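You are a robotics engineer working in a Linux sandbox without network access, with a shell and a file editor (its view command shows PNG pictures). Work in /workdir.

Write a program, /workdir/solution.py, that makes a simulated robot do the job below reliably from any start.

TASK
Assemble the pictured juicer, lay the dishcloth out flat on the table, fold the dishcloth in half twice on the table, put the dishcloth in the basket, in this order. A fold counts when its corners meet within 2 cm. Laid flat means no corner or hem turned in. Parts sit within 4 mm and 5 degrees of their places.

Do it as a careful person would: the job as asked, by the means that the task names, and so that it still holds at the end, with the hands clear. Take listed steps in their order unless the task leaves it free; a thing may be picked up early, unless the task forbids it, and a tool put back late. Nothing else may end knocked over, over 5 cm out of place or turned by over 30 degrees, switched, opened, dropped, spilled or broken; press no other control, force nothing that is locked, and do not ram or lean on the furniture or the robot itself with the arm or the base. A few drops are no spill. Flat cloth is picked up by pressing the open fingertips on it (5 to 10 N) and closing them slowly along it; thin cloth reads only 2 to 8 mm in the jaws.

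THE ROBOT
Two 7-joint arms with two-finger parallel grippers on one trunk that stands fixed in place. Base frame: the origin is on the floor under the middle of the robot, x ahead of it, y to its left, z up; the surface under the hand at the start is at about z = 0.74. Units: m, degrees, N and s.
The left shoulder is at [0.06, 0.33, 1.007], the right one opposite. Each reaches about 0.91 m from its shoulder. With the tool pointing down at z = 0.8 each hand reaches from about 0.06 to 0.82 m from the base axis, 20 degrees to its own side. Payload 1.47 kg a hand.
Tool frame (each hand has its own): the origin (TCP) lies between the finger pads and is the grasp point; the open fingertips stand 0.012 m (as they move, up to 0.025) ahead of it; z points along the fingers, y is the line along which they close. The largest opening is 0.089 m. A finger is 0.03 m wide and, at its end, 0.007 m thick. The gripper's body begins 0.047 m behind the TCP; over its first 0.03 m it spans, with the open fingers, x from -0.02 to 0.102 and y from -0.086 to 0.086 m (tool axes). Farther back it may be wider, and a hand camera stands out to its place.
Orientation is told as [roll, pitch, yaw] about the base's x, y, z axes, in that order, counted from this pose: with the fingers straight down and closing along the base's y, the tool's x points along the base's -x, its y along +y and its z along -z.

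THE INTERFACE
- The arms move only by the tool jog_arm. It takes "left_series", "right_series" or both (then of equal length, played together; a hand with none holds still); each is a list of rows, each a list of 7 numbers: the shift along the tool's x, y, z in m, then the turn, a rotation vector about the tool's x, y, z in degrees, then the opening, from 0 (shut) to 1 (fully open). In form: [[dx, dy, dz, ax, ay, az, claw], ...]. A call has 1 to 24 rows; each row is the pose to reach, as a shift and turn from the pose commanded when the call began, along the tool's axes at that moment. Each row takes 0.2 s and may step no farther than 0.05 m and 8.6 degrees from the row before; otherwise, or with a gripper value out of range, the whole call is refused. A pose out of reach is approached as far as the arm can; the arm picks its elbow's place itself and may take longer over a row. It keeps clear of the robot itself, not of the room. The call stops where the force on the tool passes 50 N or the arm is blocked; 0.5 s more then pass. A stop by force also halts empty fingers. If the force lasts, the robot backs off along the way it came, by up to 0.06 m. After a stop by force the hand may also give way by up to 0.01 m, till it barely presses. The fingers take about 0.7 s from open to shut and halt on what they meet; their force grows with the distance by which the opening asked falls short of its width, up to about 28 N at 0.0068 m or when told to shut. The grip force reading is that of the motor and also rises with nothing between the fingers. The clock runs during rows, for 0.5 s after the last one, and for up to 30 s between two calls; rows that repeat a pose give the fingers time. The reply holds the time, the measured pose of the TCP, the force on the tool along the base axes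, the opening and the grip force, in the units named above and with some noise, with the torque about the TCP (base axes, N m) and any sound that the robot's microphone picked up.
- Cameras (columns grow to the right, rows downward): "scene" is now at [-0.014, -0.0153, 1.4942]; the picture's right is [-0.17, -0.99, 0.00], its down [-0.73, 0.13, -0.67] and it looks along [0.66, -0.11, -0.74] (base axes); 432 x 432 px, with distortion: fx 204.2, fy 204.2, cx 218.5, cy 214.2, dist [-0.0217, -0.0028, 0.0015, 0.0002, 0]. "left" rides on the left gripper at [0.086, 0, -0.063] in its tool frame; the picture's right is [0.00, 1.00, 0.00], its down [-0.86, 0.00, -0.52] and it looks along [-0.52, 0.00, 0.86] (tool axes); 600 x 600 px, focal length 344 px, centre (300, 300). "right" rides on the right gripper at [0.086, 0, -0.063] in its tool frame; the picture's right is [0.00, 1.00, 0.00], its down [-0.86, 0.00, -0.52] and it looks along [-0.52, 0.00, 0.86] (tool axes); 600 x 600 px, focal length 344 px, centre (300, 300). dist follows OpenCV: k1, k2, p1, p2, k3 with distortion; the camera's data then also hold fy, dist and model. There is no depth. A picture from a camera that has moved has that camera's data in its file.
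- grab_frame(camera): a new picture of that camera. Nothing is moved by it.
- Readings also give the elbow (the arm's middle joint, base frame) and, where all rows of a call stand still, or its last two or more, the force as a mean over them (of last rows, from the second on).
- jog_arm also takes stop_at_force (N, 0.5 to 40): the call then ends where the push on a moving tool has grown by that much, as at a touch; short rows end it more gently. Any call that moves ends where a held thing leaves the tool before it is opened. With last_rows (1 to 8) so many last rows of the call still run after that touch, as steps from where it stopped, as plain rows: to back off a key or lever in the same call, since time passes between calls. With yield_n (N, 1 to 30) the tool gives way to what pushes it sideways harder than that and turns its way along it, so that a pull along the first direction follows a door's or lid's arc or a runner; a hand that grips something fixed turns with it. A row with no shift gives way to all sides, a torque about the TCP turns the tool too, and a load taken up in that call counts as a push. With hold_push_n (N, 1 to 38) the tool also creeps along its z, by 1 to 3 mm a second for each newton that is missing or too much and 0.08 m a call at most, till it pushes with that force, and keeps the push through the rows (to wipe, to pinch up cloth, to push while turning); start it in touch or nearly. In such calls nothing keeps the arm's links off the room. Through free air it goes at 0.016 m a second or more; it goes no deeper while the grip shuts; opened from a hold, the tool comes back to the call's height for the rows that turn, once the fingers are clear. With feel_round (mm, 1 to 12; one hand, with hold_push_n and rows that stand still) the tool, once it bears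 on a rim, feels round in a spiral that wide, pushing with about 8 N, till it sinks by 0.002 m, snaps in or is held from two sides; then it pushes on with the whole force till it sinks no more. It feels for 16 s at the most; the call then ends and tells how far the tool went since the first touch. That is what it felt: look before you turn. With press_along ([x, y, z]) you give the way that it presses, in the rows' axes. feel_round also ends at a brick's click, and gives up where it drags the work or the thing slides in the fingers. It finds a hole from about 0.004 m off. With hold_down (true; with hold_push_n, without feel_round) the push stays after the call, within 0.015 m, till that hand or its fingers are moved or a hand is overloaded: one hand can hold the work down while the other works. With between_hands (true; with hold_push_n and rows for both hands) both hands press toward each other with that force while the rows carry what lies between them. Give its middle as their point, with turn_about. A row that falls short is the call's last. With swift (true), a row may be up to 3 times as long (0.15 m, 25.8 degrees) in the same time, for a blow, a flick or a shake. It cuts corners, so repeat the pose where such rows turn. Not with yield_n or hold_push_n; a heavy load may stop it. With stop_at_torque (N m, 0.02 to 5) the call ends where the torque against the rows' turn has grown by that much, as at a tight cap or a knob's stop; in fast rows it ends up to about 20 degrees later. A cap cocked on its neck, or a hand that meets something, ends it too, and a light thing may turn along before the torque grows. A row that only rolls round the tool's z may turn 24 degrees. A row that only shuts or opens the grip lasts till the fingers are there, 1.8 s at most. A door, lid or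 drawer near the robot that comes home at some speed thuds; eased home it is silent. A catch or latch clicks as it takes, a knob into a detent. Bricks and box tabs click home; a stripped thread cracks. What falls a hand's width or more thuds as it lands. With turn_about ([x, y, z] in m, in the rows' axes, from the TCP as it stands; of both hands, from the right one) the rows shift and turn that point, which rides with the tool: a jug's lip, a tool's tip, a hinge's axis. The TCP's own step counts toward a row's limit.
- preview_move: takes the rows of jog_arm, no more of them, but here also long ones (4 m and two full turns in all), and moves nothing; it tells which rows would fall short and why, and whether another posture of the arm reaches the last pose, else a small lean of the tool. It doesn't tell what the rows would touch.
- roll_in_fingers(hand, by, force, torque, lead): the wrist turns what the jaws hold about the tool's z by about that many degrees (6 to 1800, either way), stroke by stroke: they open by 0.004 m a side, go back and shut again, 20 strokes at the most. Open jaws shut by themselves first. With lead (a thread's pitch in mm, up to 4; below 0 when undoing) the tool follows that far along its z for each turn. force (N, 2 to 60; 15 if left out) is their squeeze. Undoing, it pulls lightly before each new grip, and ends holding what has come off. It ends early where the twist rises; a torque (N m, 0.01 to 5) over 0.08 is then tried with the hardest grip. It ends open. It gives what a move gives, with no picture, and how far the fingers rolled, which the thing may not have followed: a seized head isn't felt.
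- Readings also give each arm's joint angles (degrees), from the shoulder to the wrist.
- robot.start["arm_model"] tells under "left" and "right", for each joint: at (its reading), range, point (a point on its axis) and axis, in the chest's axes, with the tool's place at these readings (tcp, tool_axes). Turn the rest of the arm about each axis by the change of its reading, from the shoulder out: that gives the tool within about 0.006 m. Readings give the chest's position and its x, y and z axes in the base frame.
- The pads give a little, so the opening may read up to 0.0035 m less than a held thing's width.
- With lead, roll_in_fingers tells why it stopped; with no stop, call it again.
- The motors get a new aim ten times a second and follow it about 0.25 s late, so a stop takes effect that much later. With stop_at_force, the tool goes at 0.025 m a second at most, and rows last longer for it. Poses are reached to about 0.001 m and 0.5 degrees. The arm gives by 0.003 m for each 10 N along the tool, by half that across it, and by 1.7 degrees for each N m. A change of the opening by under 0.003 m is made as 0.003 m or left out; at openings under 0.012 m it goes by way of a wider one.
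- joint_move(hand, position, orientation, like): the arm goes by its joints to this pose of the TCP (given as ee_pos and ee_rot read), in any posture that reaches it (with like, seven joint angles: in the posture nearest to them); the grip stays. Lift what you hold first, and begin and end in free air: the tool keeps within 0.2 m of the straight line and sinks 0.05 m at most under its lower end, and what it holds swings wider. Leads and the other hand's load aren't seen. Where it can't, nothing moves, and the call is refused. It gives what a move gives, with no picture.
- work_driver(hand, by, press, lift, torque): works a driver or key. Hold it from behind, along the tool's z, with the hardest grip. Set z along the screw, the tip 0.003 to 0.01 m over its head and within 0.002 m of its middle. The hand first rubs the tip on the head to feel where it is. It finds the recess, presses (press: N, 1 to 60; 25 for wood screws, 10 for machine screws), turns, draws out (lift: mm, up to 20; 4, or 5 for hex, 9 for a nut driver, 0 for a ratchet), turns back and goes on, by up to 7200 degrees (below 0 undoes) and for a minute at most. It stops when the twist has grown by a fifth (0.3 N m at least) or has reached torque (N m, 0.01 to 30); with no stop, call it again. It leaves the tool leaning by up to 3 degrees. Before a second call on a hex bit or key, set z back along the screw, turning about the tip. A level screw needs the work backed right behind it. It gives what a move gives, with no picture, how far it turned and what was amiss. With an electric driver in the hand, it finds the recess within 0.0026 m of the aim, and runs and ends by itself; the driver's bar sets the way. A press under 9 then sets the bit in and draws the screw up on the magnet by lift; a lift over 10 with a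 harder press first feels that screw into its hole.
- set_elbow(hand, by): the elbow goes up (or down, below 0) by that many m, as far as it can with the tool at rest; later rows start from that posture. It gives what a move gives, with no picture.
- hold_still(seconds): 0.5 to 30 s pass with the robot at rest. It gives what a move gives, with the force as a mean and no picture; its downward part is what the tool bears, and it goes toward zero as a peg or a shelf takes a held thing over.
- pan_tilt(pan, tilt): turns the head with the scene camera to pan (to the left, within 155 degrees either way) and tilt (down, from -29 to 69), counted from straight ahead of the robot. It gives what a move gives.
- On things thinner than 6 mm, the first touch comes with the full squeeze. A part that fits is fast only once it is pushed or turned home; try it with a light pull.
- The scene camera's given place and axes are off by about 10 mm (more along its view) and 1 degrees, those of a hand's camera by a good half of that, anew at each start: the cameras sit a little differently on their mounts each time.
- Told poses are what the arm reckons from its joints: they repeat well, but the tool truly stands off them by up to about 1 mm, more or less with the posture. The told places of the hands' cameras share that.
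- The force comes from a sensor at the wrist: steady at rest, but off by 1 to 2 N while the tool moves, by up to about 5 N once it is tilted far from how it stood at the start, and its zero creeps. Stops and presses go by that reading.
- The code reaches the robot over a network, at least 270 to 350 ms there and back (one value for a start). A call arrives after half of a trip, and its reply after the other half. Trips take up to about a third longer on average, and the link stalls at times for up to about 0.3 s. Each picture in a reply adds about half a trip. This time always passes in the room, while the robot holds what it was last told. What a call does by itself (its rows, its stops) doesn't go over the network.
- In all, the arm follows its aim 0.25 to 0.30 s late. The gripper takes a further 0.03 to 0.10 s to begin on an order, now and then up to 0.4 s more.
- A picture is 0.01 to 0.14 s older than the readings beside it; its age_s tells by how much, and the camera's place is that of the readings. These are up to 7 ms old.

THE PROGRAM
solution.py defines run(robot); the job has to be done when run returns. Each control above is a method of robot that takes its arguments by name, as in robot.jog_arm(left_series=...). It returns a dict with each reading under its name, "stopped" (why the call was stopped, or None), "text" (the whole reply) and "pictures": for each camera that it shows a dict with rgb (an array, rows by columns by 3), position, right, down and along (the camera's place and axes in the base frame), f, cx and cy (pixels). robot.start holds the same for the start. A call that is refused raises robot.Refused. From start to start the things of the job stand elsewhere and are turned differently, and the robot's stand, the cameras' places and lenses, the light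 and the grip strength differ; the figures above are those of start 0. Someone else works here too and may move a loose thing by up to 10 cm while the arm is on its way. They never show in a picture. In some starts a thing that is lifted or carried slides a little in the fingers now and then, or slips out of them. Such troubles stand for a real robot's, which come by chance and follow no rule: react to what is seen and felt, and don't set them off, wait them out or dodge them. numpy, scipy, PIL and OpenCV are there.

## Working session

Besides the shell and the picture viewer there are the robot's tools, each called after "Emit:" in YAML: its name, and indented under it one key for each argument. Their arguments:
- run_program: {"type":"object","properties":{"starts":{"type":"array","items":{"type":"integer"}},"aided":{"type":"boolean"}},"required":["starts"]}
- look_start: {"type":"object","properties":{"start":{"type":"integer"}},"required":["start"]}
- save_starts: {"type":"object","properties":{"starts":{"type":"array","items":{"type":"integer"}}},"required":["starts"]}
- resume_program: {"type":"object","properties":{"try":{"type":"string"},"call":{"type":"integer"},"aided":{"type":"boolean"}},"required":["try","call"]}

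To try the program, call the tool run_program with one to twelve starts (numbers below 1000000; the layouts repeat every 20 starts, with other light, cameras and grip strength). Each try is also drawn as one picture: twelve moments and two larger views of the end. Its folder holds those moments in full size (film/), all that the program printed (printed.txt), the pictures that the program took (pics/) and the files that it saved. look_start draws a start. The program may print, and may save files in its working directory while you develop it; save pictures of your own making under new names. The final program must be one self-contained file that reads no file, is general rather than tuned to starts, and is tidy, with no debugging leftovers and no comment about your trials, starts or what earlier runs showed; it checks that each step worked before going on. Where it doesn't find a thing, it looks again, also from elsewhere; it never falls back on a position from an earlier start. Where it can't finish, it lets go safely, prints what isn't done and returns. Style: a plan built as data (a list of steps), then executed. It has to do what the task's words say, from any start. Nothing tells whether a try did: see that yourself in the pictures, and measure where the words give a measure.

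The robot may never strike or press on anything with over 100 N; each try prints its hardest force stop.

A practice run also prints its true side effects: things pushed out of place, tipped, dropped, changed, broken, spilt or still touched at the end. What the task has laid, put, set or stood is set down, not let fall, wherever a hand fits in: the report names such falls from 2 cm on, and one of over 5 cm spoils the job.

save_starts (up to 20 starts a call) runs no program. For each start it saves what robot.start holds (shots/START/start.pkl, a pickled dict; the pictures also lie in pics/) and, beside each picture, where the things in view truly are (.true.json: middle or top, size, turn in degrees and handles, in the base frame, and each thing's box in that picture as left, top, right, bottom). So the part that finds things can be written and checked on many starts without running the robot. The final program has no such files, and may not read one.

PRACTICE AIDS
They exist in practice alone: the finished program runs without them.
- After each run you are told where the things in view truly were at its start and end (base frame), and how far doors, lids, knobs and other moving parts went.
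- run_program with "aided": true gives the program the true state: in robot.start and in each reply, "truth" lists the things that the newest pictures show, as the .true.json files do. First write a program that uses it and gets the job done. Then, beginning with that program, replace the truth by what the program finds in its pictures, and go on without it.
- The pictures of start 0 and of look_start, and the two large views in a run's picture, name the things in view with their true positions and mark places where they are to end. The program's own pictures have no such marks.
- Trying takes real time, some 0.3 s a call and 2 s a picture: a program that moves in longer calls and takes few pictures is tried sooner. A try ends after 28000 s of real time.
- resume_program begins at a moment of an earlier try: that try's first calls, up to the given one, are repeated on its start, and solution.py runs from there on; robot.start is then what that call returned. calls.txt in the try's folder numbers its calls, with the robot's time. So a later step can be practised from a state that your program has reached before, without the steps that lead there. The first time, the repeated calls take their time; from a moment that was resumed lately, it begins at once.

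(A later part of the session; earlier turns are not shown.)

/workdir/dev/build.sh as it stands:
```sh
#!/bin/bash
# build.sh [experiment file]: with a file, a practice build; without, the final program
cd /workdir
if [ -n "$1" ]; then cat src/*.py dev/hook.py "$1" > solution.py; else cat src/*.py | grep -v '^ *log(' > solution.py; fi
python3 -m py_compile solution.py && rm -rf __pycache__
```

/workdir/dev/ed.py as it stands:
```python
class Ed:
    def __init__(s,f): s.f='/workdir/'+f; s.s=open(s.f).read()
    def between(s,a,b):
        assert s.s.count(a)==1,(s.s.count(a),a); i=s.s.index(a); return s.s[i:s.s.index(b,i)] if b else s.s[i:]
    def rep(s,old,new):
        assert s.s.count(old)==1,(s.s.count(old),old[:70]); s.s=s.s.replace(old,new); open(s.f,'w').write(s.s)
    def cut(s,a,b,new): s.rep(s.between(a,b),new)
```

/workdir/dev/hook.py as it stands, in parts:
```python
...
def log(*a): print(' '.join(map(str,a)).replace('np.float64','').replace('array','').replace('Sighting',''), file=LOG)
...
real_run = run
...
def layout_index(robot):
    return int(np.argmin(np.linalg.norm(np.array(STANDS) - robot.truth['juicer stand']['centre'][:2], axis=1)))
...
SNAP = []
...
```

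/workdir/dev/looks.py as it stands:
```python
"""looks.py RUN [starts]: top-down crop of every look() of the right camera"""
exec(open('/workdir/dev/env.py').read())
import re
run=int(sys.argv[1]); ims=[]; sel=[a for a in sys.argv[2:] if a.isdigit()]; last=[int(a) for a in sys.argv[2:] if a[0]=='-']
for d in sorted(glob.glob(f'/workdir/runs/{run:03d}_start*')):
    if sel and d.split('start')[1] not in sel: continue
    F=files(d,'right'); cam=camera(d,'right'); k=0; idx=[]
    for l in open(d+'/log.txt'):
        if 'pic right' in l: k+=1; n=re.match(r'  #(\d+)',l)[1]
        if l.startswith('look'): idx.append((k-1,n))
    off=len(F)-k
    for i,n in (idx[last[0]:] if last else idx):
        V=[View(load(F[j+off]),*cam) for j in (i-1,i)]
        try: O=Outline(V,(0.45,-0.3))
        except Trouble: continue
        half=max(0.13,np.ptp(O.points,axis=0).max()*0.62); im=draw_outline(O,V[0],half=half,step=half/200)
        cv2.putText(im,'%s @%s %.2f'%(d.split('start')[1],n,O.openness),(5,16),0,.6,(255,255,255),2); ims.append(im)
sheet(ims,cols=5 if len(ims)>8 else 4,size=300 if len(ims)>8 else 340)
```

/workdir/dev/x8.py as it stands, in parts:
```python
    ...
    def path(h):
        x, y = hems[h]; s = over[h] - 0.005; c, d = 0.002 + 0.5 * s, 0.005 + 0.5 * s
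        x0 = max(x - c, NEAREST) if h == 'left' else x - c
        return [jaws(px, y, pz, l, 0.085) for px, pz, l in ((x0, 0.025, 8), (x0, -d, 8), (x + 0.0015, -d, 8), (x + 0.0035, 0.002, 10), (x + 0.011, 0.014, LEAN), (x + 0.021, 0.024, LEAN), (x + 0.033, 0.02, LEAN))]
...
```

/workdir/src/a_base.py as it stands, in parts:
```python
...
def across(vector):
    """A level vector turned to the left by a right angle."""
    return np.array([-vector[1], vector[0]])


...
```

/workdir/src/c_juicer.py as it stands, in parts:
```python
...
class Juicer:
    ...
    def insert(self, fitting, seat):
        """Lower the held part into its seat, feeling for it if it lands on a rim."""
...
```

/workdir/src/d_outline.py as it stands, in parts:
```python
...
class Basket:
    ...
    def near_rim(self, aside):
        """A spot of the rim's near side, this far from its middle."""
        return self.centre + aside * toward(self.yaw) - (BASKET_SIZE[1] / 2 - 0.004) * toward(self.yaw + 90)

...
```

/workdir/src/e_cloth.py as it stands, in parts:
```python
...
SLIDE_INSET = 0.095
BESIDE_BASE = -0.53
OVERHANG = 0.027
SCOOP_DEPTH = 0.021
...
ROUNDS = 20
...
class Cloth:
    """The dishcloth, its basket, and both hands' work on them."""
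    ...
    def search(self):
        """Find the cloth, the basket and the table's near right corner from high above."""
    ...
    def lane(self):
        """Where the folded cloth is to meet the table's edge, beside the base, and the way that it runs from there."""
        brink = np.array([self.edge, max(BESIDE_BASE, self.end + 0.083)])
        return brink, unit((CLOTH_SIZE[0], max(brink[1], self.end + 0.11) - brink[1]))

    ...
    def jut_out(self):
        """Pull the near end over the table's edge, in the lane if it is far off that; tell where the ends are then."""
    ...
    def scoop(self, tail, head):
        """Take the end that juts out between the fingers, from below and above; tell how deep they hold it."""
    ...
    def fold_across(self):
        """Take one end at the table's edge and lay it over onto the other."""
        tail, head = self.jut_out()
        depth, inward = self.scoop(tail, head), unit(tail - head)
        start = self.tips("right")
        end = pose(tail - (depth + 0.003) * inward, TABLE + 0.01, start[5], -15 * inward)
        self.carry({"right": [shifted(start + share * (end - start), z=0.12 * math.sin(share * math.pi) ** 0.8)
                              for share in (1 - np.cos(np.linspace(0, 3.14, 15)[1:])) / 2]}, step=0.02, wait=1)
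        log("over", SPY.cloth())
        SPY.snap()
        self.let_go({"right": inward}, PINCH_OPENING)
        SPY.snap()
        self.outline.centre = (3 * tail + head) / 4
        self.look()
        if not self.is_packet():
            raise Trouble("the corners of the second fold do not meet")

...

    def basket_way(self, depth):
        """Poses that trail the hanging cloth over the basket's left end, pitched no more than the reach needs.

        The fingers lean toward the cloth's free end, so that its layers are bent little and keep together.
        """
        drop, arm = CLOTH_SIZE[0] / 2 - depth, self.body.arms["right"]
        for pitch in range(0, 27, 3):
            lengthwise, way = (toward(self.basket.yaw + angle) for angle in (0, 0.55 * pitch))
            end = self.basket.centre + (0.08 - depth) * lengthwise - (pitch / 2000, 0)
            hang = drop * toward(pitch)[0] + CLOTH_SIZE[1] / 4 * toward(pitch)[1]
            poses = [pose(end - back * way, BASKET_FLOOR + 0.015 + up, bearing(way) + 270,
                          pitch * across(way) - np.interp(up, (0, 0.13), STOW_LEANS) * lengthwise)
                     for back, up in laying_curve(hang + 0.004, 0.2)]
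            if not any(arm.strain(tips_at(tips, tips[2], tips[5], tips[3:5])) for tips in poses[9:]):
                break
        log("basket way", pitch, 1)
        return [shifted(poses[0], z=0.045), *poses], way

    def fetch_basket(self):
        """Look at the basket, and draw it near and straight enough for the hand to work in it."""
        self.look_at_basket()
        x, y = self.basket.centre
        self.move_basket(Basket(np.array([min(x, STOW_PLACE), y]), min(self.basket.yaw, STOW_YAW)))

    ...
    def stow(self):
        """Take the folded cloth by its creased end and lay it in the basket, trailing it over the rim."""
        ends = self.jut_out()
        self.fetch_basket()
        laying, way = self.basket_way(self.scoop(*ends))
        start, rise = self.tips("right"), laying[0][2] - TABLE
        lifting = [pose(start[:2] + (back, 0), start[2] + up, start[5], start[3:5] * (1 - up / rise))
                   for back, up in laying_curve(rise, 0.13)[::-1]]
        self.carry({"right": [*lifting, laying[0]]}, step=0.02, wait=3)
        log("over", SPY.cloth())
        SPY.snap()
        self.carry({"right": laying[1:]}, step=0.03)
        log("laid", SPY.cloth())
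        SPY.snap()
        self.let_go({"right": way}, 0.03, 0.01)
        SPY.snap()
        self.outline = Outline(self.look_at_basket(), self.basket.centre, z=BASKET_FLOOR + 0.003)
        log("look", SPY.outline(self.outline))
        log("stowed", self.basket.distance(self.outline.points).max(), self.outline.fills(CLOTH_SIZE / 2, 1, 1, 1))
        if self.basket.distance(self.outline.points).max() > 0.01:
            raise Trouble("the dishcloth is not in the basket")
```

Emit:
resume_program:
  try: "055_start82"
  call: 331
  aided: true

```text
start 82: the program ran to its end; ended at 863 s after 53 calls; force stops 0; side effects: red towel is still touched; picture: runs/058_start82/film.png
truly, at the start (base frame, m): juicer stand middle [0.43, 0.047, 0.754], turned -60.0 degrees; juice cup middle [0.573, 0.429, 0.781], turned 12.0 degrees; pip strainer middle [0.397, 0.419, 0.757], turned -88.0 degrees; pulp sieve middle [0.64, 0.087, 0.753], turned 80.0 degrees; lemon cone middle [0.464, 0.301, 0.771], turned -88.0 degrees; dust dome middle [0.581, 0.284, 0.778], turned -88.0 degrees; lime cone middle [0.405, 0.251, 0.761], turned -88.0 degrees; dome grip middle [0.368, 0.314, 0.755], turned -88.0 degrees; dishcloth middle [0.467, -0.27, 0.755], its own corners [[0.623, -0.24, 0.741], [0.557, -0.403, 0.741], [0.338, -0.27, 0.741], [0.417, -0.104, 0.741]], 45% lying open; table top [0.685, 0.265, 0.74], turned 90.0 degrees; linen tray top [0.742, -0.302, 0.745], turned -81.0 degrees; draining tray middle [0.487, 0.354, 0.746], turned -88.0 degrees; basket middle [0.742, -0.302, 0.76], turned -81.0 degrees
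truly, at the end (base frame, m): juicer stand middle [0.43, 0.047, 0.754], turned -60.0 degrees; juice cup middle [0.43, 0.028, 0.793], turned -90.0 degrees; pip strainer middle [0.43, 0.045, 0.832], turned 168.0 degrees; pulp sieve middle [0.431, 0.045, 0.836], turned 91.0 degrees; lemon cone middle [0.43, 0.043, 0.85], turned 46.0 degrees; dust dome middle [0.43, 0.044, 0.869], turned -178.0 degrees; dome grip middle [0.43, 0.044, 0.902], turned -177.0 degrees; dishcloth middle [0.72, -0.159, 0.894], its own corners [[0.677, -0.16, 0.788], [0.669, -0.16, 0.796], [0.65, -0.144, 0.806], [0.683, -0.191, 0.816]], 8% lying open; table top [0.685, 0.265, 0.74], turned 90.0 degrees; linen tray top [0.742, -0.302, 0.745], turned -81.0 degrees; basket middle [0.742, -0.302, 0.76], turned -81.0 degrees; leaflet middle [0.81, 0.1, 0.873], turned -91.0 degrees
```

```bash
cd /workdir; cat > dev/f5.py <<'EOF'
import sys,re,glob,ast,itertools,numpy as np
from scipy.spatial.transform import Rotation as R
def cloth(l):
    m=re.search(r"\('CLOTH', (\[\[.*?\]\]), ([\d.]+), ([\d.]+)\)",l)
    return m and np.array(ast.literal_eval(m[1]))
I=lambda v:re.sub(r' +',' ',str(np.round(1000*np.array(v)).astype(int))).replace('[ ','[')
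D=lambda c:round(1000*max(np.linalg.norm(a-b) for a,b in itertools.combinations(c,2)))
for d in sorted(glob.glob(f'/workdir/runs/{int(sys.argv[1]):03d}_start*')):
    o=None
    for l in open(d+'/log.txt'):
        m=re.search(r" r \[(.*?)\] \[(.*?)\]",l)
        if m: p,rot=(np.array(ast.literal_eval('['+m[k]+']')) for k in (1,2))
        if l.startswith(('mid','scooped','released')) and cloth(l) is not None:
            c=cloth(l)
            A=R.from_euler('xyz',rot,degrees=True).as_matrix()@np.diag([-1,1,-1])
            u=-A[:,0].copy(); u[2]=0; u/=np.linalg.norm(u); v=np.array([-u[1],u[0],0])
            print(l.split("('CL")[0][:22].ljust(22),'D',D(c),' '.join(I([(q-p)@u,(q-p)@v,(q-p)[2]]) for q in c))
EOF
python3 dev/f5.py 58
```

```text
mid lifted             D 20 [53 4 -202] [52 -1 -201] [58 3 -194] [46 16 -201]
mid plain              D 27 [45 11 -204] [46 3 -202] [57 5 -196] [39 24 -202]
mid over 15 4 0        D 29 [43 -4 -203] [46 -12 -201] [58 -8 -193] [35 7 -203]
mid laid               D 12 [62 -165 -39] [65 -165 -38] [71 -162 -37] [60 -162 -41]
mid plain              D 32 [43 -2 -205] [44 -3 -203] [59 -12 -196] [50 18 -198]
mid over 0 0 0         D 31 [43 -5 -205] [44 -6 -203] [59 -14 -196] [50 15 -199]
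mid laid               D 46 [55 -163 -40] [55 -169 -39] [59 -170 -38] [58 -124 -40]
mid plain              D 36 [41 -12 -204] [39 -12 -203] [59 -22 -196] [49 12 -192]
mid over 30 4 0        D 34 [41 -31 -200] [41 -32 -200] [60 -38 -189] [51 -6 -189]
mid laid               D 47 [57 -164 -40] [54 -173 -40] [70 -166 -40] [59 -126 -40]
mid plain              D 31 [41 -6 -206] [43 -7 -205] [60 -14 -196] [49 15 -192]
mid over 30 4 8        D 37 [28 -27 -204] [32 -31 -201] [48 -40 -192] [39 -5 -191]
mid laid               D 43 [42 -173 -39] [37 -175 -38] [44 -174 -38] [44 -133 -39]
mid plain              D 36 [42 -12 -206] [46 -14 -203] [61 -21 -196] [51 13 -192]
mid over 30 4 -8       D 37 [42 -40 -201] [51 -40 -195] [67 -48 -186] [55 -12 -189]
mid laid               D 45 [60 -169 -37] [61 -166 -38] [70 -165 -40] [36 -134 -40]
mid plain              D 44 [39 -9 -207] [44 -9 -204] [62 -15 -197] [42 22 -184]
mid over 15 15 0       D 42 [37 -24 -206] [42 -24 -202] [62 -27 -194] [40 8 -183]
mid laid               D 47 [45 -178 -34] [45 -176 -33] [58 -176 -39] [25 -142 -39]
mid plain              D 48 [41 -8 -207] [44 -10 -204] [61 -18 -197] [41 23 -182]
mid over 45 10 0       D 49 [36 -39 -198] [40 -41 -191] [61 -51 -181] [40 -7 -174]
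mid laid               D 56 [46 -177 -40] [49 -172 -40] [59 -169 -40] [24 -126 -40]
```

```bash
cd /workdir; cat > /tmp/e3.py <<'EOF'
exec(open('/workdir/dev/ed.py').read())
e=Ed('src/e_cloth.py')
e.rep('BESIDE_BASE = -0.53\n','BESIDE_BASE = -0.518\nSTOW_ASIDE = 0.022\n')
e.rep('max(BESIDE_BASE, self.end + 0.083)','max(BESIDE_BASE - 0.022, self.end + 0.083)')
e.rep('''        ends = self.jut_out()
        self.fetch_basket()
        laying, way = self.basket_way(self.scoop(*ends))
''','''        tail, head = self.jut_out()
        self.fetch_basket()
        aside = np.clip(BESIDE_BASE - head[1], 0, STOW_ASIDE)
        log("aside", aside, STOW_LEANS)
        laying, way = self.basket_way(self.scoop(tail + (0, aside), head + (0, aside)), aside)
''')
e.rep('def basket_way(self, depth):','def basket_way(self, depth, aside):')
e.rep('''(0.08 - depth) * lengthwise - (pitch / 2000, 0)''','''(0.08 - depth) * lengthwise - aside * across(way) - (pitch / 2000, 0)''')
EOF
python3 /tmp/e3.py; cat > dev/x19.py <<'EOF'
def experiment(robot):
    global SETBACKS, ROUNDS, STOW_LEANS, STOW_ASIDE
    SETBACKS = 3; ROUNDS = 11; SNAP.append('right')
    STOW_ASIDE, STOW_LEANS = [(0.022, (4, 30)), (0.022, (4, 20)), (0.0, (4, 20))][layout_index(robot) % 3]
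    spread = Cloth.spread; calls = []
    def limited(*a):
        calls.append(1)
        if len(calls) > 2: raise RuntimeError('rounds')
        shake = spread(*a)
    Cloth.spread = limited
    real_run(robot)
EOF
dev/build.sh dev/x19.py; python3 - <<'EOF'
import sys; sys.path.insert(0,'/workdir')
exec(open('/workdir/dev/env.py').read())
print(Basket(np.array([.7,-.3]),-90).near_rim(0.04))
EOF
cat dev/t_state.py | head -30
```

```text
[ 0.597 -0.34 ]
"""t_state.py RUN START...: the predicates on every look of a run"""
exec(open('/workdir/dev/env.py').read())
import re,types
run=int(sys.argv[1])
for st in sys.argv[2:]:
    d=f'/workdir/runs/{run:03d}_start{st}'; start=pickle.load(open(f'/workdir/shots/{int(st)%20}/start.pkl','rb'))
    b=Body(types.SimpleNamespace(start=start)); J=Juicer(b); T=truth0(d); J.seen[STAND]=Sighting(true_foot(T['juicer stand'])); C=Cloth(b,J)
    F=files(d,'right'); cam=camera(d,'right'); k=0; idx=[]
    L=open(d+'/log.txt').read().split('\n'); total=sum('pic right' in l for l in L); off=len(F)-total; step=''
    for l in L:
        if 'pic right' in l: k+=1; n=re.match(r'  #(\d+)',l)[1]
        if l.startswith('STEP'): step=l[5:]
        if l.startswith('table'): C.edge,C.end=map(float,l.split()[1:])
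        if re.match(r'basket [\d.]+ ',l): C.basket=Basket(np.array(list(map(float,re.search(r'\[(.*?)\]',l)[1].split(',')))),int(re.search(r'yaw=(-?\d+)',l)[1]))
        if l.startswith('look'):
            V=[View(load(F[j+off]),*cam) for j in (k-2,k-1)]
            inb='put the' in step
            O=C.outline=Outline(V,C.basket.centre,z=BASKET_FLOOR+.003) if inb else Outline(V,(0.45,-0.3))
            R=[]; log=lambda *a:R.append(a)
            out=[name for name in ('is_flat','is_strip','is_in_lane','is_packet') if getattr(C,name)()]
            if inb: R.clear(); O.fills(CLOTH_SIZE/2,1,1,1); out+=[np.round(1000*x) for x in R[0][1:]]
            elif 'flat' in step and not out:
                h=O.far_hem(.03); h=h if h and C.can_take(h) else C.best_hem()
                out.append(h and (np.round(h.left.place,2),np.round(h.right.place,2),round(float(h.share),2),bool(h.long)))
            print(st,n,step[:22],round(O.openness,2),*out)
```

```bash
cd /workdir; python3 dev/t_state.py 56 106 115 111 2>&1 | cut -c1-170; grep -E '^(look|frame)' runs/056_start111/log.txt | sed -E 's/\[\(.*\)\] //' | cut -c1-220 | sed -n 1,8p; python3 dev/looks.py 56 111
```

```text
106 182 lay the dishcloth out  0.43 (array([ 0.4, -0.3]), array([ 0.61, -0.42]), 0.39, False)
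106 217 lay the dishcloth out  0.75 (array([ 0.53, -0.21]), array([ 0.54, -0.55]), 0.49, True)
106 250 lay the dishcloth out  0.86 (array([ 0.57, -0.23]), array([ 0.59, -0.54]), 0.66, True)
106 283 lay the dishcloth out  0.86 (array([ 0.54, -0.18]), array([ 0.59, -0.52]), 0.48, True)
106 316 lay the dishcloth out  0.87 (array([ 0.29, -0.23]), array([ 0.3 , -0.57]), 0.58, True)
106 349 lay the dishcloth out  0.87 (array([ 0.3 , -0.29]), array([ 0.3 , -0.54]), 1.0, True)
106 374 lay the dishcloth out  0.85 (array([ 0.3 , -0.21]), array([ 0.31, -0.54]), 0.9, True)
106 407 lay the dishcloth out  0.87 (array([ 0.58, -0.24]), array([ 0.59, -0.57]), 0.59, True)
106 432 lay the dishcloth out  0.86 (array([ 0.58, -0.24]), array([ 0.57, -0.57]), 0.58, True)
115 197 lay the dishcloth out  0.37 (array([ 0.44, -0.12]), array([ 0.63, -0.25]), 0.34, False)
115 232 lay the dishcloth out  0.69 (array([ 0.32, -0.08]), array([ 0.61, -0.21]), 0.64, True)
115 266 lay the dishcloth out  0.75 (array([ 0.53, -0.06]), array([ 0.59, -0.39]), 0.52, True)
115 299 lay the dishcloth out  0.83 (array([ 0.58, -0.17]), array([ 0.59, -0.43]), 0.93, True)
115 332 lay the dishcloth out  0.66 (array([ 0.27, -0.14]), array([ 0.51, -0.1 ]), 0.6, False)
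115 365 lay the dishcloth out  0.74 (array([ 0.55, -0.09]), array([ 0.59, -0.37]), 0.6, False)
115 400 lay the dishcloth out  0.75 (array([ 0.58, -0.1 ]), array([ 0.59, -0.39]), 0.52, False)
115 433 lay the dishcloth out  0.73 (array([ 0.25, -0.13]), array([ 0.29, -0.39]), 1.0, False)
115 479 lay the dishcloth out  0.74 (array([ 0.3 , -0.17]), array([ 0.31, -0.44]), 1.0, True)
111 182 lay the dishcloth out  0.39 (array([ 0.27, -0.26]), array([ 0.51, -0.31]), 0.43, False)
111 217 lay the dishcloth out  0.88 (array([ 0.55, -0.23]), array([ 0.55, -0.53]), 0.71, True)
111 251 lay the dishcloth out  1.0 is_flat
111 271 fold the dishcloth onc 0.5 is_strip
111 283 turn the dishcloth to  0.46
111 295 turn the dishcloth to  0.5 is_strip is_in_lane
111 300 turn the dishcloth to  0.5 is_strip is_in_lane
111 323 fold the dishcloth aga 0.25 is_packet
111 366 put the dishcloth in t 0.26 [ 2. -3. -2. 14.] [10.  4.  3.  9.] 8.0
look ('OUT area 0.0451 whole 1 askew -11', [(0.27, -0.472, 0.3), (0.501, -0.478, 0.26), (0.526, -0.378, 0.09), (0.51, -0.308, 0.81), (0.271, -0.261, 0.85), (0.237, -0.397, 0.32)], ('CLOTH', [[0.493, -0.309, 0.741], [0.50
frame [-0.1788 -0.0468 -0.2586 -0.0348] [0.0126 0.0172 0.0102 0.0009] 0.0283
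frame [-0.1788 -0.0468 -0.2586 -0.0348] [0.0126 0.0172 0.0102 0.0009] 0.0283
look ('OUT area 0.1024 whole 1 askew -2', [(0.255, -0.547, 0.83), (0.546, -0.558, 0.74), (0.558, -0.38, 0.05), (0.539, -0.198, 0.39), (0.265, -0.198, 0.45)], ('CLOTH', [[0.526, -0.209, 0.741], [0.543, -0.558, 0.741], [0.
frame [-0.0403  0.0019 -0.0381 -0.0137] [0.0021 0.0027 0.0086 0.0124] 0.0126
frame [-0.0403  0.0019 -0.0381 -0.0137] [0.0021 0.0027 0.0086 0.0124] 0.0126
look ('OUT area 0.1159 whole 1 askew 1', [(0.248, -0.558, 0.82), (0.546, -0.554, 0.91), (0.539, -0.163, 0.83), (0.247, -0.167, 0.75)], ('CLOTH', [[0.246, -0.17, 0.753], [0.248, -0.557, 0.745], [0.545, -0.556, 0.741], [0.
frame [-0.0064  0.0005 -0.0016  0.003 ] [0.0028 0.0018 0.0027 0.0028] 0.004
```

View /workdir/v/m.png

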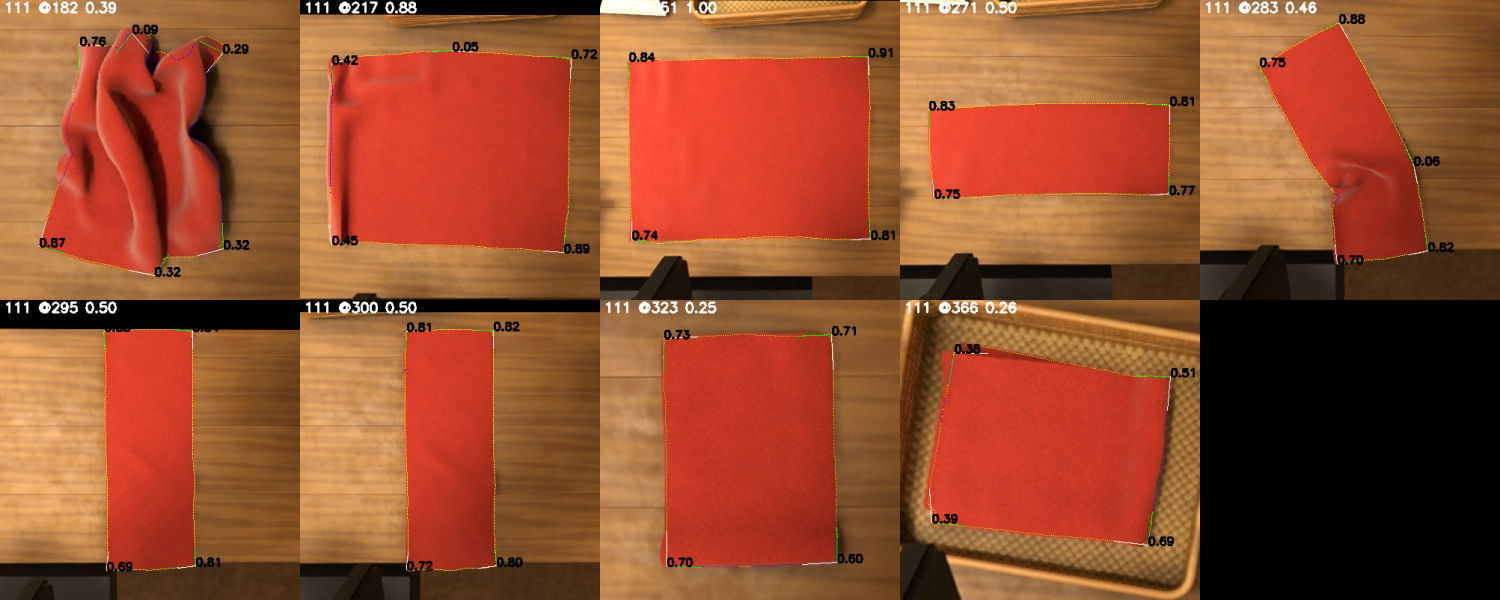

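```bash
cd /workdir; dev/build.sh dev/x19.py
```

```text
(no output)
```

Emit:
run_program:
  starts: [121,123,124,126,130,132,133,134,135,136,137,138]
  aided: true

```text
start 121: the program ran to its end; ended at 903 s after 383 calls; force stops 0; side effects: none; picture: runs/059_start121/film.png
truly, at the start (base frame, m): juicer stand middle [0.459, 0.149, 0.754], turned 21.0 degrees; juice cup middle [0.63, 0.479, 0.781], turned 11.0 degrees; pip strainer middle [0.454, 0.47, 0.757], turned -89.0 degrees; pulp sieve middle [0.651, 0.135, 0.753], turned 15.0 degrees; lemon cone middle [0.52, 0.352, 0.771], turned -89.0 degrees; dust dome middle [0.638, 0.334, 0.778], turned -89.0 degrees; lime cone middle [0.461, 0.302, 0.761], turned -89.0 degrees; dome grip middle [0.425, 0.365, 0.755], turned -89.0 degrees; dishcloth middle [0.515, -0.263, 0.755], its own corners [[0.676, -0.249, 0.741], [0.618, -0.372, 0.741], [0.367, -0.291, 0.741], [0.464, -0.093, 0.741]], 44% lying open; table top [0.735, 0.315, 0.74], turned 90.0 degrees; linen tray top [0.839, -0.284, 0.745], turned -103.0 degrees; draining tray middle [0.544, 0.404, 0.746], turned -89.0 degrees; leaflet middle [0.855, 0.208, 0.873], turned -98.0 degrees
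truly, at the end (base frame, m): juicer stand middle [0.459, 0.15, 0.754], turned 21.0 degrees; juice cup middle [0.463, 0.132, 0.793], turned -81.0 degrees; pip strainer middle [0.461, 0.151, 0.832], turned -179.0 degrees; pulp sieve middle [0.461, 0.151, 0.836], turned 104.0 degrees; lemon cone middle [0.462, 0.151, 0.85], turned 162.0 degrees; dust dome middle [0.462, 0.151, 0.869], turned -178.0 degrees; dome grip middle [0.462, 0.151, 0.902], turned -177.0 degrees; dishcloth middle [0.838, -0.273, 0.749], its own corners [[0.791, -0.164, 0.748], [0.791, -0.164, 0.75], [0.783, -0.168, 0.752], [0.79, -0.168, 0.746]], 27% lying open; table top [0.735, 0.315, 0.74], turned 90.0 degrees; linen tray top [0.841, -0.283, 0.745], turned -102.0 degrees
done

start 123: the program ran to its end; ended at 1048 s after 442 calls; force stops 0; side effects: none; picture: runs/059_start123/film.png
truly, at the start (base frame, m): juicer stand middle [0.431, 0.0, 0.754], turned -69.0 degrees; juice cup middle [0.583, 0.385, 0.781], turned 10.0 degrees; pip strainer middle [0.388, 0.391, 0.757], turned 116.0 degrees; pulp sieve middle [0.639, 0.078, 0.753], turned -153.0 degrees; lemon cone middle [0.47, 0.26, 0.771], turned -90.0 degrees; dust dome middle [0.587, 0.24, 0.778], turned -90.0 degrees; lime cone middle [0.41, 0.212, 0.761], turned -90.0 degrees; dome grip middle [0.375, 0.276, 0.755], turned -90.0 degrees; dishcloth middle [0.461, -0.316, 0.755], its own corners [[0.603, -0.265, 0.741], [0.547, -0.415, 0.741], [0.363, -0.303, 0.744], [0.382, -0.164, 0.741]], 42% lying open; table top [0.685, 0.215, 0.74], turned 90.0 degrees; linen tray top [0.8, -0.346, 0.745], turned -98.0 degrees; draining tray middle [0.495, 0.312, 0.746], turned -90.0 degrees; leaflet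 middle [0.815, 0.07, 0.873], turned -90.0 degrees
truly, at the end (base frame, m): juicer stand middle [0.432, 0.0, 0.754], turned -69.0 degrees; juice cup middle [0.433, -0.019, 0.793], turned -85.0 degrees; pip strainer middle [0.433, -0.001, 0.832], turned 26.0 degrees; pulp sieve middle [0.433, 0.0, 0.836], turned -76.0 degrees; lemon cone middle [0.434, -0.001, 0.85], turned -31.0 degrees; dust dome middle [0.433, 0.0, 0.869], turned -166.0 degrees; dome grip middle [0.433, 0.0, 0.902], turned -166.0 degrees; dishcloth middle [0.803, -0.343, 0.749], its own corners [[0.751, -0.243, 0.747], [0.747, -0.24, 0.748], [0.74, -0.243, 0.755], [0.748, -0.244, 0.746]], 27% lying open; table top [0.685, 0.215, 0.74], turned 90.0 degrees; linen tray top [0.804, -0.348, 0.745], turned -99.0 degrees
done

start 124: the program ran to its end; ended at 834 s after 358 calls; force stops 0; side effects: none; picture: runs/059_start124/film.png
truly, at the start (base frame, m): juicer stand middle [0.409, 0.132, 0.754], turned -135.0 degrees; juice cup middle [0.533, 0.485, 0.781], turned 10.0 degrees; pip strainer middle [0.357, 0.48, 0.757], turned -90.0 degrees; pulp sieve middle [0.586, 0.166, 0.753], turned 167.0 degrees; lemon cone middle [0.42, 0.36, 0.771], turned -90.0 degrees; dust dome middle [0.537, 0.34, 0.778], turned -90.0 degrees; lime cone middle [0.36, 0.312, 0.761], turned -90.0 degrees; dome grip middle [0.325, 0.376, 0.755], turned -90.0 degrees; dishcloth middle [0.435, -0.23, 0.756], its own corners [[0.542, -0.156, 0.741], [0.561, -0.325, 0.741], [0.343, -0.262, 0.741], [0.327, -0.099, 0.741]], 42% lying open; table top [0.635, 0.315, 0.74], turned 90.0 degrees; linen tray top [0.765, -0.295, 0.745], turned -77.0 degrees; draining tray middle [0.445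, 0.412, 0.746], turned -90.0 degrees; leaflet middle [0.767, 0.165, 0.873], turned -88.0 degrees; basket middle [0.765, -0.295, 0.76], turned -77.0 degrees
truly, at the end (base frame, m): juicer stand middle [0.409, 0.131, 0.754], turned -135.0 degrees; juice cup middle [0.411, 0.113, 0.793], turned -88.0 degrees; pip strainer middle [0.411, 0.132, 0.832], turned 150.0 degrees; pulp sieve middle [0.411, 0.133, 0.836], turned 89.0 degrees; lemon cone middle [0.412, 0.132, 0.85], turned 46.0 degrees; dust dome middle [0.412, 0.132, 0.869], turned -179.0 degrees; dome grip middle [0.412, 0.132, 0.902], turned 162.0 degrees; dishcloth middle [0.762, -0.292, 0.749], its own corners [[0.675, -0.214, 0.748], [0.674, -0.215, 0.749], [0.672, -0.215, 0.751], [0.678, -0.22, 0.746]], 26% lying open; table top [0.635, 0.315, 0.74], turned 90.0 degrees; linen tray top [0.765, -0.292, 0.745], turned -78.0 degrees; draining tray middle [0.445, 0.412, 0.746], turned -90.0 degrees
done

start 126: the program ran to its end; ended at 2279 s after 924 calls; force stops 0; side effects: none; picture: runs/059_start126/film.png
truly, at the start (base frame, m): juicer stand middle [0.442, -0.045, 0.754], turned -112.0 degrees; juice cup middle [0.583, 0.335, 0.781], turned 10.0 degrees; pip strainer middle [0.407, 0.33, 0.757], turned -90.0 degrees; pulp sieve middle [0.615, -0.029, 0.753], turned -109.0 degrees; lemon cone middle [0.47, 0.21, 0.771], turned -90.0 degrees; dust dome middle [0.587, 0.19, 0.778], turned -90.0 degrees; lime cone middle [0.41, 0.162, 0.761], turned -90.0 degrees; dome grip middle [0.375, 0.226, 0.755], turned -90.0 degrees; dishcloth middle [0.471, -0.455, 0.75], its own corners [[0.592, -0.414, 0.741], [0.554, -0.567, 0.741], [0.348, -0.469, 0.741], [0.396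, -0.295, 0.741]], 45% lying open; table top [0.685, 0.165, 0.74], turned 90.0 degrees; linen tray top [0.85, -0.393, 0.745], turned -72.0 degrees; draining tray middle [0.495, 0.262, 0.746], turned -90.0 degrees
truly, at the end (base frame, m): juicer stand middle [0.442, -0.045, 0.754], turned -112.0 degrees; juice cup middle [0.443, -0.064, 0.793], turned -88.0 degrees; pip strainer middle [0.443, -0.047, 0.832], turned 177.0 degrees; pulp sieve middle [0.443, -0.048, 0.836], turned -89.0 degrees; lemon cone middle [0.443, -0.047, 0.85], turned -29.0 degrees; dust dome middle [0.443, -0.048, 0.869], turned -164.0 degrees; dome grip middle [0.443, -0.048, 0.902], turned -164.0 degrees; dishcloth middle [0.372, -0.387, 0.744], its own corners [[0.364, -0.541, 0.741], [0.28, -0.208, 0.71], [0.528, -0.223, 0.746], [0.439, -0.608, 0.745]], 70% lying open; table top [0.685, 0.165, 0.74], turned 90.0 degrees; linen tray top [0.85, -0.393, 0.745], turned -72.0 degrees
could not lay the dishcloth out flat: the dishcloth does not lie flat
could not lay the dishcloth out flat: the dishcloth does not lie flat
RuntimeError: rounds

start 130: the program ran to its end; ended at 1679 s after 712 calls; force stops 0; side effects: none; picture: runs/059_start130/film.png
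truly, at the start (base frame, m): juicer stand middle [0.317, 0.143, 0.754], turned -122.0 degrees; juice cup middle [0.472, 0.488, 0.781], turned 10.0 degrees; pip strainer middle [0.297, 0.484, 0.757], turned -90.0 degrees; pulp sieve middle [0.497, 0.158, 0.753], turned -147.0 degrees; lemon cone middle [0.359, 0.364, 0.771], turned -90.0 degrees; dust dome middle [0.476, 0.343, 0.778], turned -90.0 degrees; lime cone middle [0.299, 0.316, 0.761], turned -90.0 degrees; dome grip middle [0.264, 0.38, 0.755], turned -90.0 degrees; dishcloth middle [0.398, -0.238, 0.756], its own corners [[0.558, -0.217, 0.741], [0.507, -0.345, 0.741], [0.287, -0.231, 0.741], [0.334, -0.073, 0.741]], 43% lying open; table top [0.585, 0.315, 0.74], turned 90.0 degrees; linen tray top [0.768, -0.276, 0.745], turned -102.0 degrees; draining tray middle [0.384, 0.416, 0.746], turned -90.0 degrees; leaflet middle [0.718, 0.115, 0.873], turned -88.0 degrees
truly, at the end (base frame, m): juicer stand middle [0.319, 0.143, 0.754], turned -122.0 degrees; juice cup middle [0.324, 0.125, 0.793], turned -80.0 degrees; pip strainer middle [0.322, 0.143, 0.832], turned 170.0 degrees; pulp sieve middle [0.323, 0.144, 0.836], turned 110.0 degrees; lemon cone middle [0.323, 0.144, 0.85], turned 50.0 degrees; dust dome middle [0.323, 0.144, 0.869], turned 177.0 degrees; dome grip middle [0.323, 0.144, 0.902], turned 167.0 degrees; dishcloth middle [0.384, -0.242, 0.741], its own corners [[0.243, -0.041, 0.749], [0.257, -0.406, 0.752], [0.519, -0.444, 0.741], [0.536, -0.052, 0.741]], 99% lying open; table top [0.585, 0.315, 0.74], turned 90.0 degrees; linen tray top [0.768, -0.276, 0.745], turned -102.0 degrees; draining tray middle [0.384, 0.416, 0.746], turned -90.0 degrees
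could not turn the dishcloth to the table's edge: the dishcloth does not lie straight at the table's edge
could not lay the dishcloth out flat: the dishcloth does not lie flat
RuntimeError: rounds

start 132: the program ran to its end; ended at 950 s after 406 calls; force stops 0; side effects: none; picture: runs/059_start132/film.png
truly, at the start (base frame, m): juicer stand middle [0.337, -0.003, 0.754], turned -83.0 degrees; juice cup middle [0.523, 0.33, 0.781], turned 10.0 degrees; pip strainer middle [0.347, 0.324, 0.757], turned -90.0 degrees; pulp sieve middle [0.51, 0.025, 0.753], turned 112.0 degrees; lemon cone middle [0.411, 0.204, 0.771], turned -90.0 degrees; dust dome middle [0.528, 0.185, 0.778], turned -90.0 degrees; lime cone middle [0.351, 0.156, 0.761], turned -90.0 degrees; dome grip middle [0.315, 0.219, 0.755], turned -90.0 degrees; dishcloth middle [0.414, -0.378, 0.75], its own corners [[0.549, -0.38, 0.741], [0.46, -0.517, 0.741], [0.3, -0.353, 0.741], [0.391, -0.206, 0.741]], 44% lying open; table top [0.635, 0.165, 0.74], turned 90.0 degrees; linen tray top [0.819, -0.398, 0.745], turned -94.0 degrees; draining tray middle [0.435, 0.256, 0.746], turned -90.0 degrees; leaflet middle [0.761, 0.007, 0.873], turned -94.0 degrees
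truly, at the end (base frame, m): juicer stand middle [0.337, -0.003, 0.754], turned -83.0 degrees; juice cup middle [0.337, -0.022, 0.793], turned -88.0 degrees; pip strainer middle [0.336, -0.004, 0.832], turned -173.0 degrees; pulp sieve middle [0.335, -0.003, 0.836], turned -86.0 degrees; lemon cone middle [0.335, -0.003, 0.85], turned -27.0 degrees; dust dome middle [0.337, -0.004, 0.869], turned -162.0 degrees; dome grip middle [0.337, -0.004, 0.902], turned -147.0 degrees; dishcloth middle [0.823, -0.393, 0.75], its own corners [[0.762, -0.295, 0.747], [0.756, -0.296, 0.749], [0.746, -0.3, 0.748], [0.76, -0.3, 0.746]], 26% lying open; table top [0.635, 0.165, 0.74], turned 90.0 degrees; linen tray top [0.826, -0.399, 0.745], turned -93.0 degrees
could not put the dishcloth in the basket: the right hand is held up at the table's edge
done

start 133: the program ran to its end; ended at 965 s after 398 calls; force stops 0; side effects: none; picture: runs/059_start133/film.png
truly, at the start (base frame, m): juicer stand middle [0.338, 0.189, 0.754], turned -56.0 degrees; juice cup middle [0.517, 0.537, 0.781], turned 9.0 degrees; pip strainer middle [0.341, 0.535, 0.757], turned -91.0 degrees; pulp sieve middle [0.567, 0.175, 0.753], turned -162.0 degrees; lemon cone middle [0.402, 0.414, 0.771], turned -91.0 degrees; dust dome middle [0.519, 0.392, 0.778], turned -91.0 degrees; lime cone middle [0.342, 0.367, 0.761], turned -91.0 degrees; dome grip middle [0.307, 0.431, 0.755], turned -91.0 degrees; dishcloth middle [0.429, -0.123, 0.754], its own corners [[0.557, -0.08, 0.741], [0.528, -0.253, 0.741], [0.331, -0.115, 0.741], [0.354, 0.04, 0.741]], 46% lying open; table top [0.635, 0.365, 0.74], turned 90.0 degrees; linen tray top [0.777, -0.225, 0.745],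 turned -116.0 degrees; draining tray middle [0.428, 0.465, 0.746], turned -91.0 degrees; leaflet middle [0.761, 0.226, 0.873], turned -87.0 degrees
truly, at the end (base frame, m): juicer stand middle [0.338, 0.189, 0.754], turned -56.0 degrees; juice cup middle [0.338, 0.17, 0.793], turned -89.0 degrees; pip strainer middle [0.338, 0.187, 0.832], turned 152.0 degrees; pulp sieve middle [0.337, 0.187, 0.836], turned -88.0 degrees; lemon cone middle [0.338, 0.187, 0.85], turned 46.0 degrees; dust dome middle [0.339, 0.187, 0.869], turned 166.0 degrees; dome grip middle [0.339, 0.187, 0.902], turned 166.0 degrees; dishcloth middle [0.776, -0.219, 0.749], its own corners [[0.75, -0.107, 0.749], [0.752, -0.106, 0.755], [0.756, -0.1, 0.751], [0.757, -0.106, 0.749]], 26% lying open; table top [0.635, 0.365, 0.74], turned 90.0 degrees; linen tray top [0.776, -0.226, 0.745], turned -117.0 degrees; draining tray middle [0.428, 0.465, 0.746], turned -91.0 degrees
done

start 134: the program ran to its end; ended at 863 s after 377 calls; force stops 0; side effects: none; picture: runs/059_start134/film.png
truly, at the start (base frame, m): juicer stand middle [0.407, -0.016, 0.754], turned 102.0 degrees; juice cup middle [0.572, 0.338, 0.781], turned 15.0 degrees; pip strainer middle [0.397, 0.317, 0.757], turned -85.0 degrees; pulp sieve middle [0.581, 0.02, 0.753], turned 16.0 degrees; lemon cone middle [0.47, 0.203, 0.771], turned -85.0 degrees; dust dome middle [0.588, 0.193, 0.778], turned -85.0 degrees; lime cone middle [0.415, 0.15, 0.761], turned -85.0 degrees; dome grip middle [0.374, 0.211, 0.755], turned -85.0 degrees; dishcloth middle [0.469, -0.451, 0.752], its own corners [[0.62, -0.45, 0.741], [0.521, -0.569, 0.742], [0.386, -0.416, 0.741], [0.437, -0.276, 0.741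]], 43% lying open; table top [0.685, 0.165, 0.74], turned 90.0 degrees; linen tray top [0.869, -0.412, 0.745], turned -61.0 degrees; draining tray middle [0.491, 0.257, 0.746], turned -85.0 degrees
truly, at the end (base frame, m): juicer stand middle [0.407, -0.016, 0.754], turned 102.0 degrees; juice cup middle [0.408, -0.034, 0.793], turned -85.0 degrees; pip strainer middle [0.406, -0.016, 0.832], turned -167.0 degrees; pulp sieve middle [0.405, -0.015, 0.836], turned 97.0 degrees; lemon cone middle [0.405, -0.015, 0.85], turned -19.0 degrees; dust dome middle [0.405, -0.016, 0.869], turned -157.0 degrees; dome grip middle [0.405, -0.016, 0.902], turned -156.0 degrees; dishcloth middle [0.865, -0.406, 0.749], its own corners [[0.763, -0.35, 0.748], [0.759, -0.355, 0.753], [0.753, -0.366, 0.752], [0.765, -0.356, 0.746]], 28% lying open; table top [0.685, 0.165, 0.74], turned 90.0 degrees; linen tray top [0.867, -0.413, 0.745], turned -61.0 degrees
done

start 135: the program ran to its end; ended at 2296 s after 910 calls; force stops 0; side effects: none; picture: runs/059_start135/film.png
truly, at the start (base frame, m): juicer stand middle [0.445, 0.125, 0.754], turned 157.0 degrees; juice cup middle [0.583, 0.485, 0.781], turned 10.0 degrees; pip strainer middle [0.407, 0.48, 0.757], turned -90.0 degrees; pulp sieve middle [0.608, 0.15, 0.753], turned 68.0 degrees; lemon cone middle [0.47, 0.36, 0.771], turned -90.0 degrees; dust dome middle [0.587, 0.34, 0.778], turned -90.0 degrees; lime cone middle [0.41, 0.312, 0.761], turned -90.0 degrees; dome grip middle [0.375, 0.376, 0.755], turned -90.0 degrees; dishcloth middle [0.495, -0.279, 0.757], its own corners [[0.625, -0.249, 0.741], [0.574, -0.412, 0.741], [0.396, -0.264, 0.743], [0.439, -0.12, 0.741]],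 39% lying open; table top [0.685, 0.315, 0.74], turned 90.0 degrees; linen tray top [0.882, -0.25, 0.745], turned -74.0 degrees; draining tray middle [0.495, 0.412, 0.746], turned -90.0 degrees
truly, at the end (base frame, m): juicer stand middle [0.448, 0.125, 0.754], turned 157.0 degrees; juice cup middle [0.45, 0.107, 0.793], turned -86.0 degrees; pip strainer middle [0.449, 0.124, 0.832], turned 160.0 degrees; pulp sieve middle [0.449, 0.125, 0.836], turned -79.0 degrees; lemon cone middle [0.449, 0.124, 0.85], turned 45.0 degrees; dust dome middle [0.45, 0.125, 0.869], turned -175.0 degrees; dome grip middle [0.45, 0.125, 0.902], turned 175.0 degrees; dishcloth middle [0.472, -0.072, 0.755], its own corners [[0.416, -0.123, 0.741], [0.496, 0.012, 0.769], [0.346, -0.009, 0.746], [0.568, -0.048, 0.741]], 25% lying open; table top [0.685, 0.315, 0.74], turned 90.0 degrees; linen tray top [0.882, -0.25, 0.745], turned -74.0 degrees; draining tray middle [0.495, 0.412, 0.746], turned -90.0 degrees
could not lay the dishcloth out flat: the dishcloth does not lie flat
could not lay the dishcloth out flat: the dishcloth does not lie flat
RuntimeError: rounds

start 136: the program ran to its end; ended at 1144 s after 466 calls; force stops 0; side effects: none; picture: runs/059_start136/film.png
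truly, at the start (base frame, m): juicer stand middle [0.491, 0.149, 0.754], turned -65.0 degrees; juice cup middle [0.602, 0.499, 0.781], turned 83.0 degrees; pip strainer middle [0.458, 0.508, 0.757], turned 8.0 degrees; pulp sieve middle [0.663, 0.125, 0.753], turned -31.0 degrees; lemon cone middle [0.517, 0.365, 0.771], turned -92.0 degrees; dust dome middle [0.634, 0.34, 0.778], turned -92.0 degrees; lime cone middle [0.456, 0.319, 0.761], turned -92.0 degrees; dome grip middle [0.423, 0.384, 0.755], turned -92.0 degrees; dishcloth middle [0.53, -0.284, 0.754], its own corners [[0.666, -0.26, 0.741], [0.625, -0.404, 0.741], [0.438, -0.269, 0.745], [0.462, -0.117, 0.741]], 41% lying open; table top [0.735, 0.315, 0.74], turned 90.0 degrees; linen tray top [0.838, -0.242, 0.745], turned -81.0 degrees; draining tray middle [0.544, 0.416, 0.746], turned -92.0 degrees
truly, at the end (base frame, m): juicer stand middle [0.495, 0.148, 0.754], turned -65.0 degrees; juice cup middle [0.503, 0.131, 0.793], turned -67.0 degrees; pip strainer middle [0.497, 0.148, 0.832], turned -65.0 degrees; pulp sieve middle [0.498, 0.148, 0.836], turned -43.0 degrees; lemon cone middle [0.497, 0.148, 0.85], turned 58.0 degrees; dust dome middle [0.498, 0.148, 0.869], turned 177.0 degrees; dome grip middle [0.498, 0.148, 0.902], turned 163.0 degrees; dishcloth middle [0.831, -0.238, 0.749], its own corners [[0.755, -0.151, 0.749], [0.743, -0.156, 0.749], [0.741, -0.158, 0.756], [0.754, -0.163, 0.746]], 27% lying open; table top [0.735, 0.315, 0.74], turned 90.0 degrees; linen tray top [0.837, -0.242, 0.745], turned -81.0 degrees
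done

start 137: the program ran to its end; ended at 954 s after 406 calls; force stops 0; side effects: none; picture: runs/059_start137/film.png
truly, at the start (base frame, m): juicer stand middle [0.384, 0.125, 0.754], turned 45.0 degrees; juice cup middle [0.514, 0.482, 0.781], turned 7.0 degrees; pip strainer middle [0.338, 0.485, 0.757], turned -93.0 degrees; pulp sieve middle [0.588, 0.129, 0.753], turned -86.0 degrees; lemon cone middle [0.395, 0.362, 0.771], turned -93.0 degrees; dust dome middle [0.511, 0.337, 0.778], turned -93.0 degrees; lime cone middle [0.333, 0.317, 0.761], turned -93.0 degrees; dome grip middle [0.301, 0.383, 0.755], turned -93.0 degrees; dishcloth middle [0.438, -0.283, 0.753], its own corners [[0.568, -0.22, 0.741], [0.539, -0.374, 0.741], [0.32, -0.308, 0.749], [0.337, -0.144, 0.741]], 42% lying open; table top [0.635, 0.315, 0.74], turned 90.0 degrees; linen tray top [0.811, -0.249, 0.745], turned -94.0 degrees; draining tray middle [0.423, 0.413, 0.746], turned -93.0 degrees; leaflet middle [0.758, 0.159, 0.873], turned -91.0 degrees
truly, at the end (base frame, m): juicer stand middle [0.384, 0.125, 0.754], turned 45.0 degrees; juice cup middle [0.386, 0.107, 0.793], turned -88.0 degrees; pip strainer middle [0.386, 0.126, 0.832], turned 150.0 degrees; pulp sieve middle [0.387, 0.126, 0.836], turned -87.0 degrees; lemon cone middle [0.387, 0.126, 0.85], turned 45.0 degrees; dust dome middle [0.387, 0.126, 0.869], turned 180.0 degrees; dome grip middle [0.387, 0.126, 0.902], turned 166.0 degrees; dishcloth middle [0.814, -0.242, 0.749], its own corners [[0.757, -0.141, 0.748], [0.747, -0.143, 0.748], [0.745, -0.146, 0.75], [0.76, -0.147, 0.746]], 27% lying open; table top [0.635, 0.315, 0.74], turned 90.0 degrees; linen tray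 top [0.811, -0.249, 0.745], turned -93.0 degrees; draining tray middle [0.423, 0.413, 0.746], turned -93.0 degrees
done

start 138: the program ran to its end; ended at 906 s after 386 calls; force stops 0; side effects: none; picture: runs/059_start138/film.png
truly, at the start (base frame, m): juicer stand middle [0.344, 0.033, 0.754], turned 21.0 degrees; juice cup middle [0.468, 0.388, 0.781], turned 16.0 degrees; pip strainer middle [0.294, 0.366, 0.757], turned -84.0 degrees; pulp sieve middle [0.536, 0.076, 0.753], turned -172.0 degrees; lemon cone middle [0.368, 0.253, 0.771], turned -84.0 degrees; dust dome middle [0.487, 0.244, 0.778], turned -84.0 degrees; lime cone middle [0.313, 0.199, 0.761], turned -84.0 degrees; dome grip middle [0.272, 0.259, 0.755], turned -84.0 degrees; dishcloth middle [0.384, -0.302, 0.754], its own corners [[0.512, -0.281, 0.741], [0.455, -0.418, 0.741], [0.273, -0.28, 0.741], [0.315, -0.13, 0.741]], 46% lying open; table top [0.585, 0.215, 0.74], turned 90.0 degrees; linen tray top [0.789, -0.352, 0.745], turned -82.0 degrees; leaflet middle [0.715, 0.07, 0.873], turned -90.0 degrees; draining tray middle [0.388, 0.307, 0.746], turned -84.0 degrees; basket middle [0.789, -0.352, 0.76], turned -82.0 degrees
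truly, at the end (base frame, m): juicer stand middle [0.345, 0.033, 0.754], turned 21.0 degrees; juice cup middle [0.347, 0.014, 0.793], turned -88.0 degrees; pip strainer middle [0.347, 0.032, 0.832], turned 174.0 degrees; pulp sieve middle [0.348, 0.032, 0.836], turned -83.0 degrees; lemon cone middle [0.348, 0.031, 0.85], turned -18.0 degrees; dust dome middle [0.348, 0.031, 0.869], turned -155.0 degrees; dome grip middle [0.348, 0.031, 0.902], turned -165.0 degrees; dishcloth middle [0.783, -0.345, 0.748], its own corners [[0.701, -0.265, 0.749], [0.699, -0.263, 0.751], [0.694, -0.269, 0.752], [0.699, -0.268, 0.746]], 27% lying open; table top [0.585, 0.215, 0.74], turned 90.0 degrees; linen tray top [0.789, -0.352, 0.745], turned -81.0 degrees
done
```

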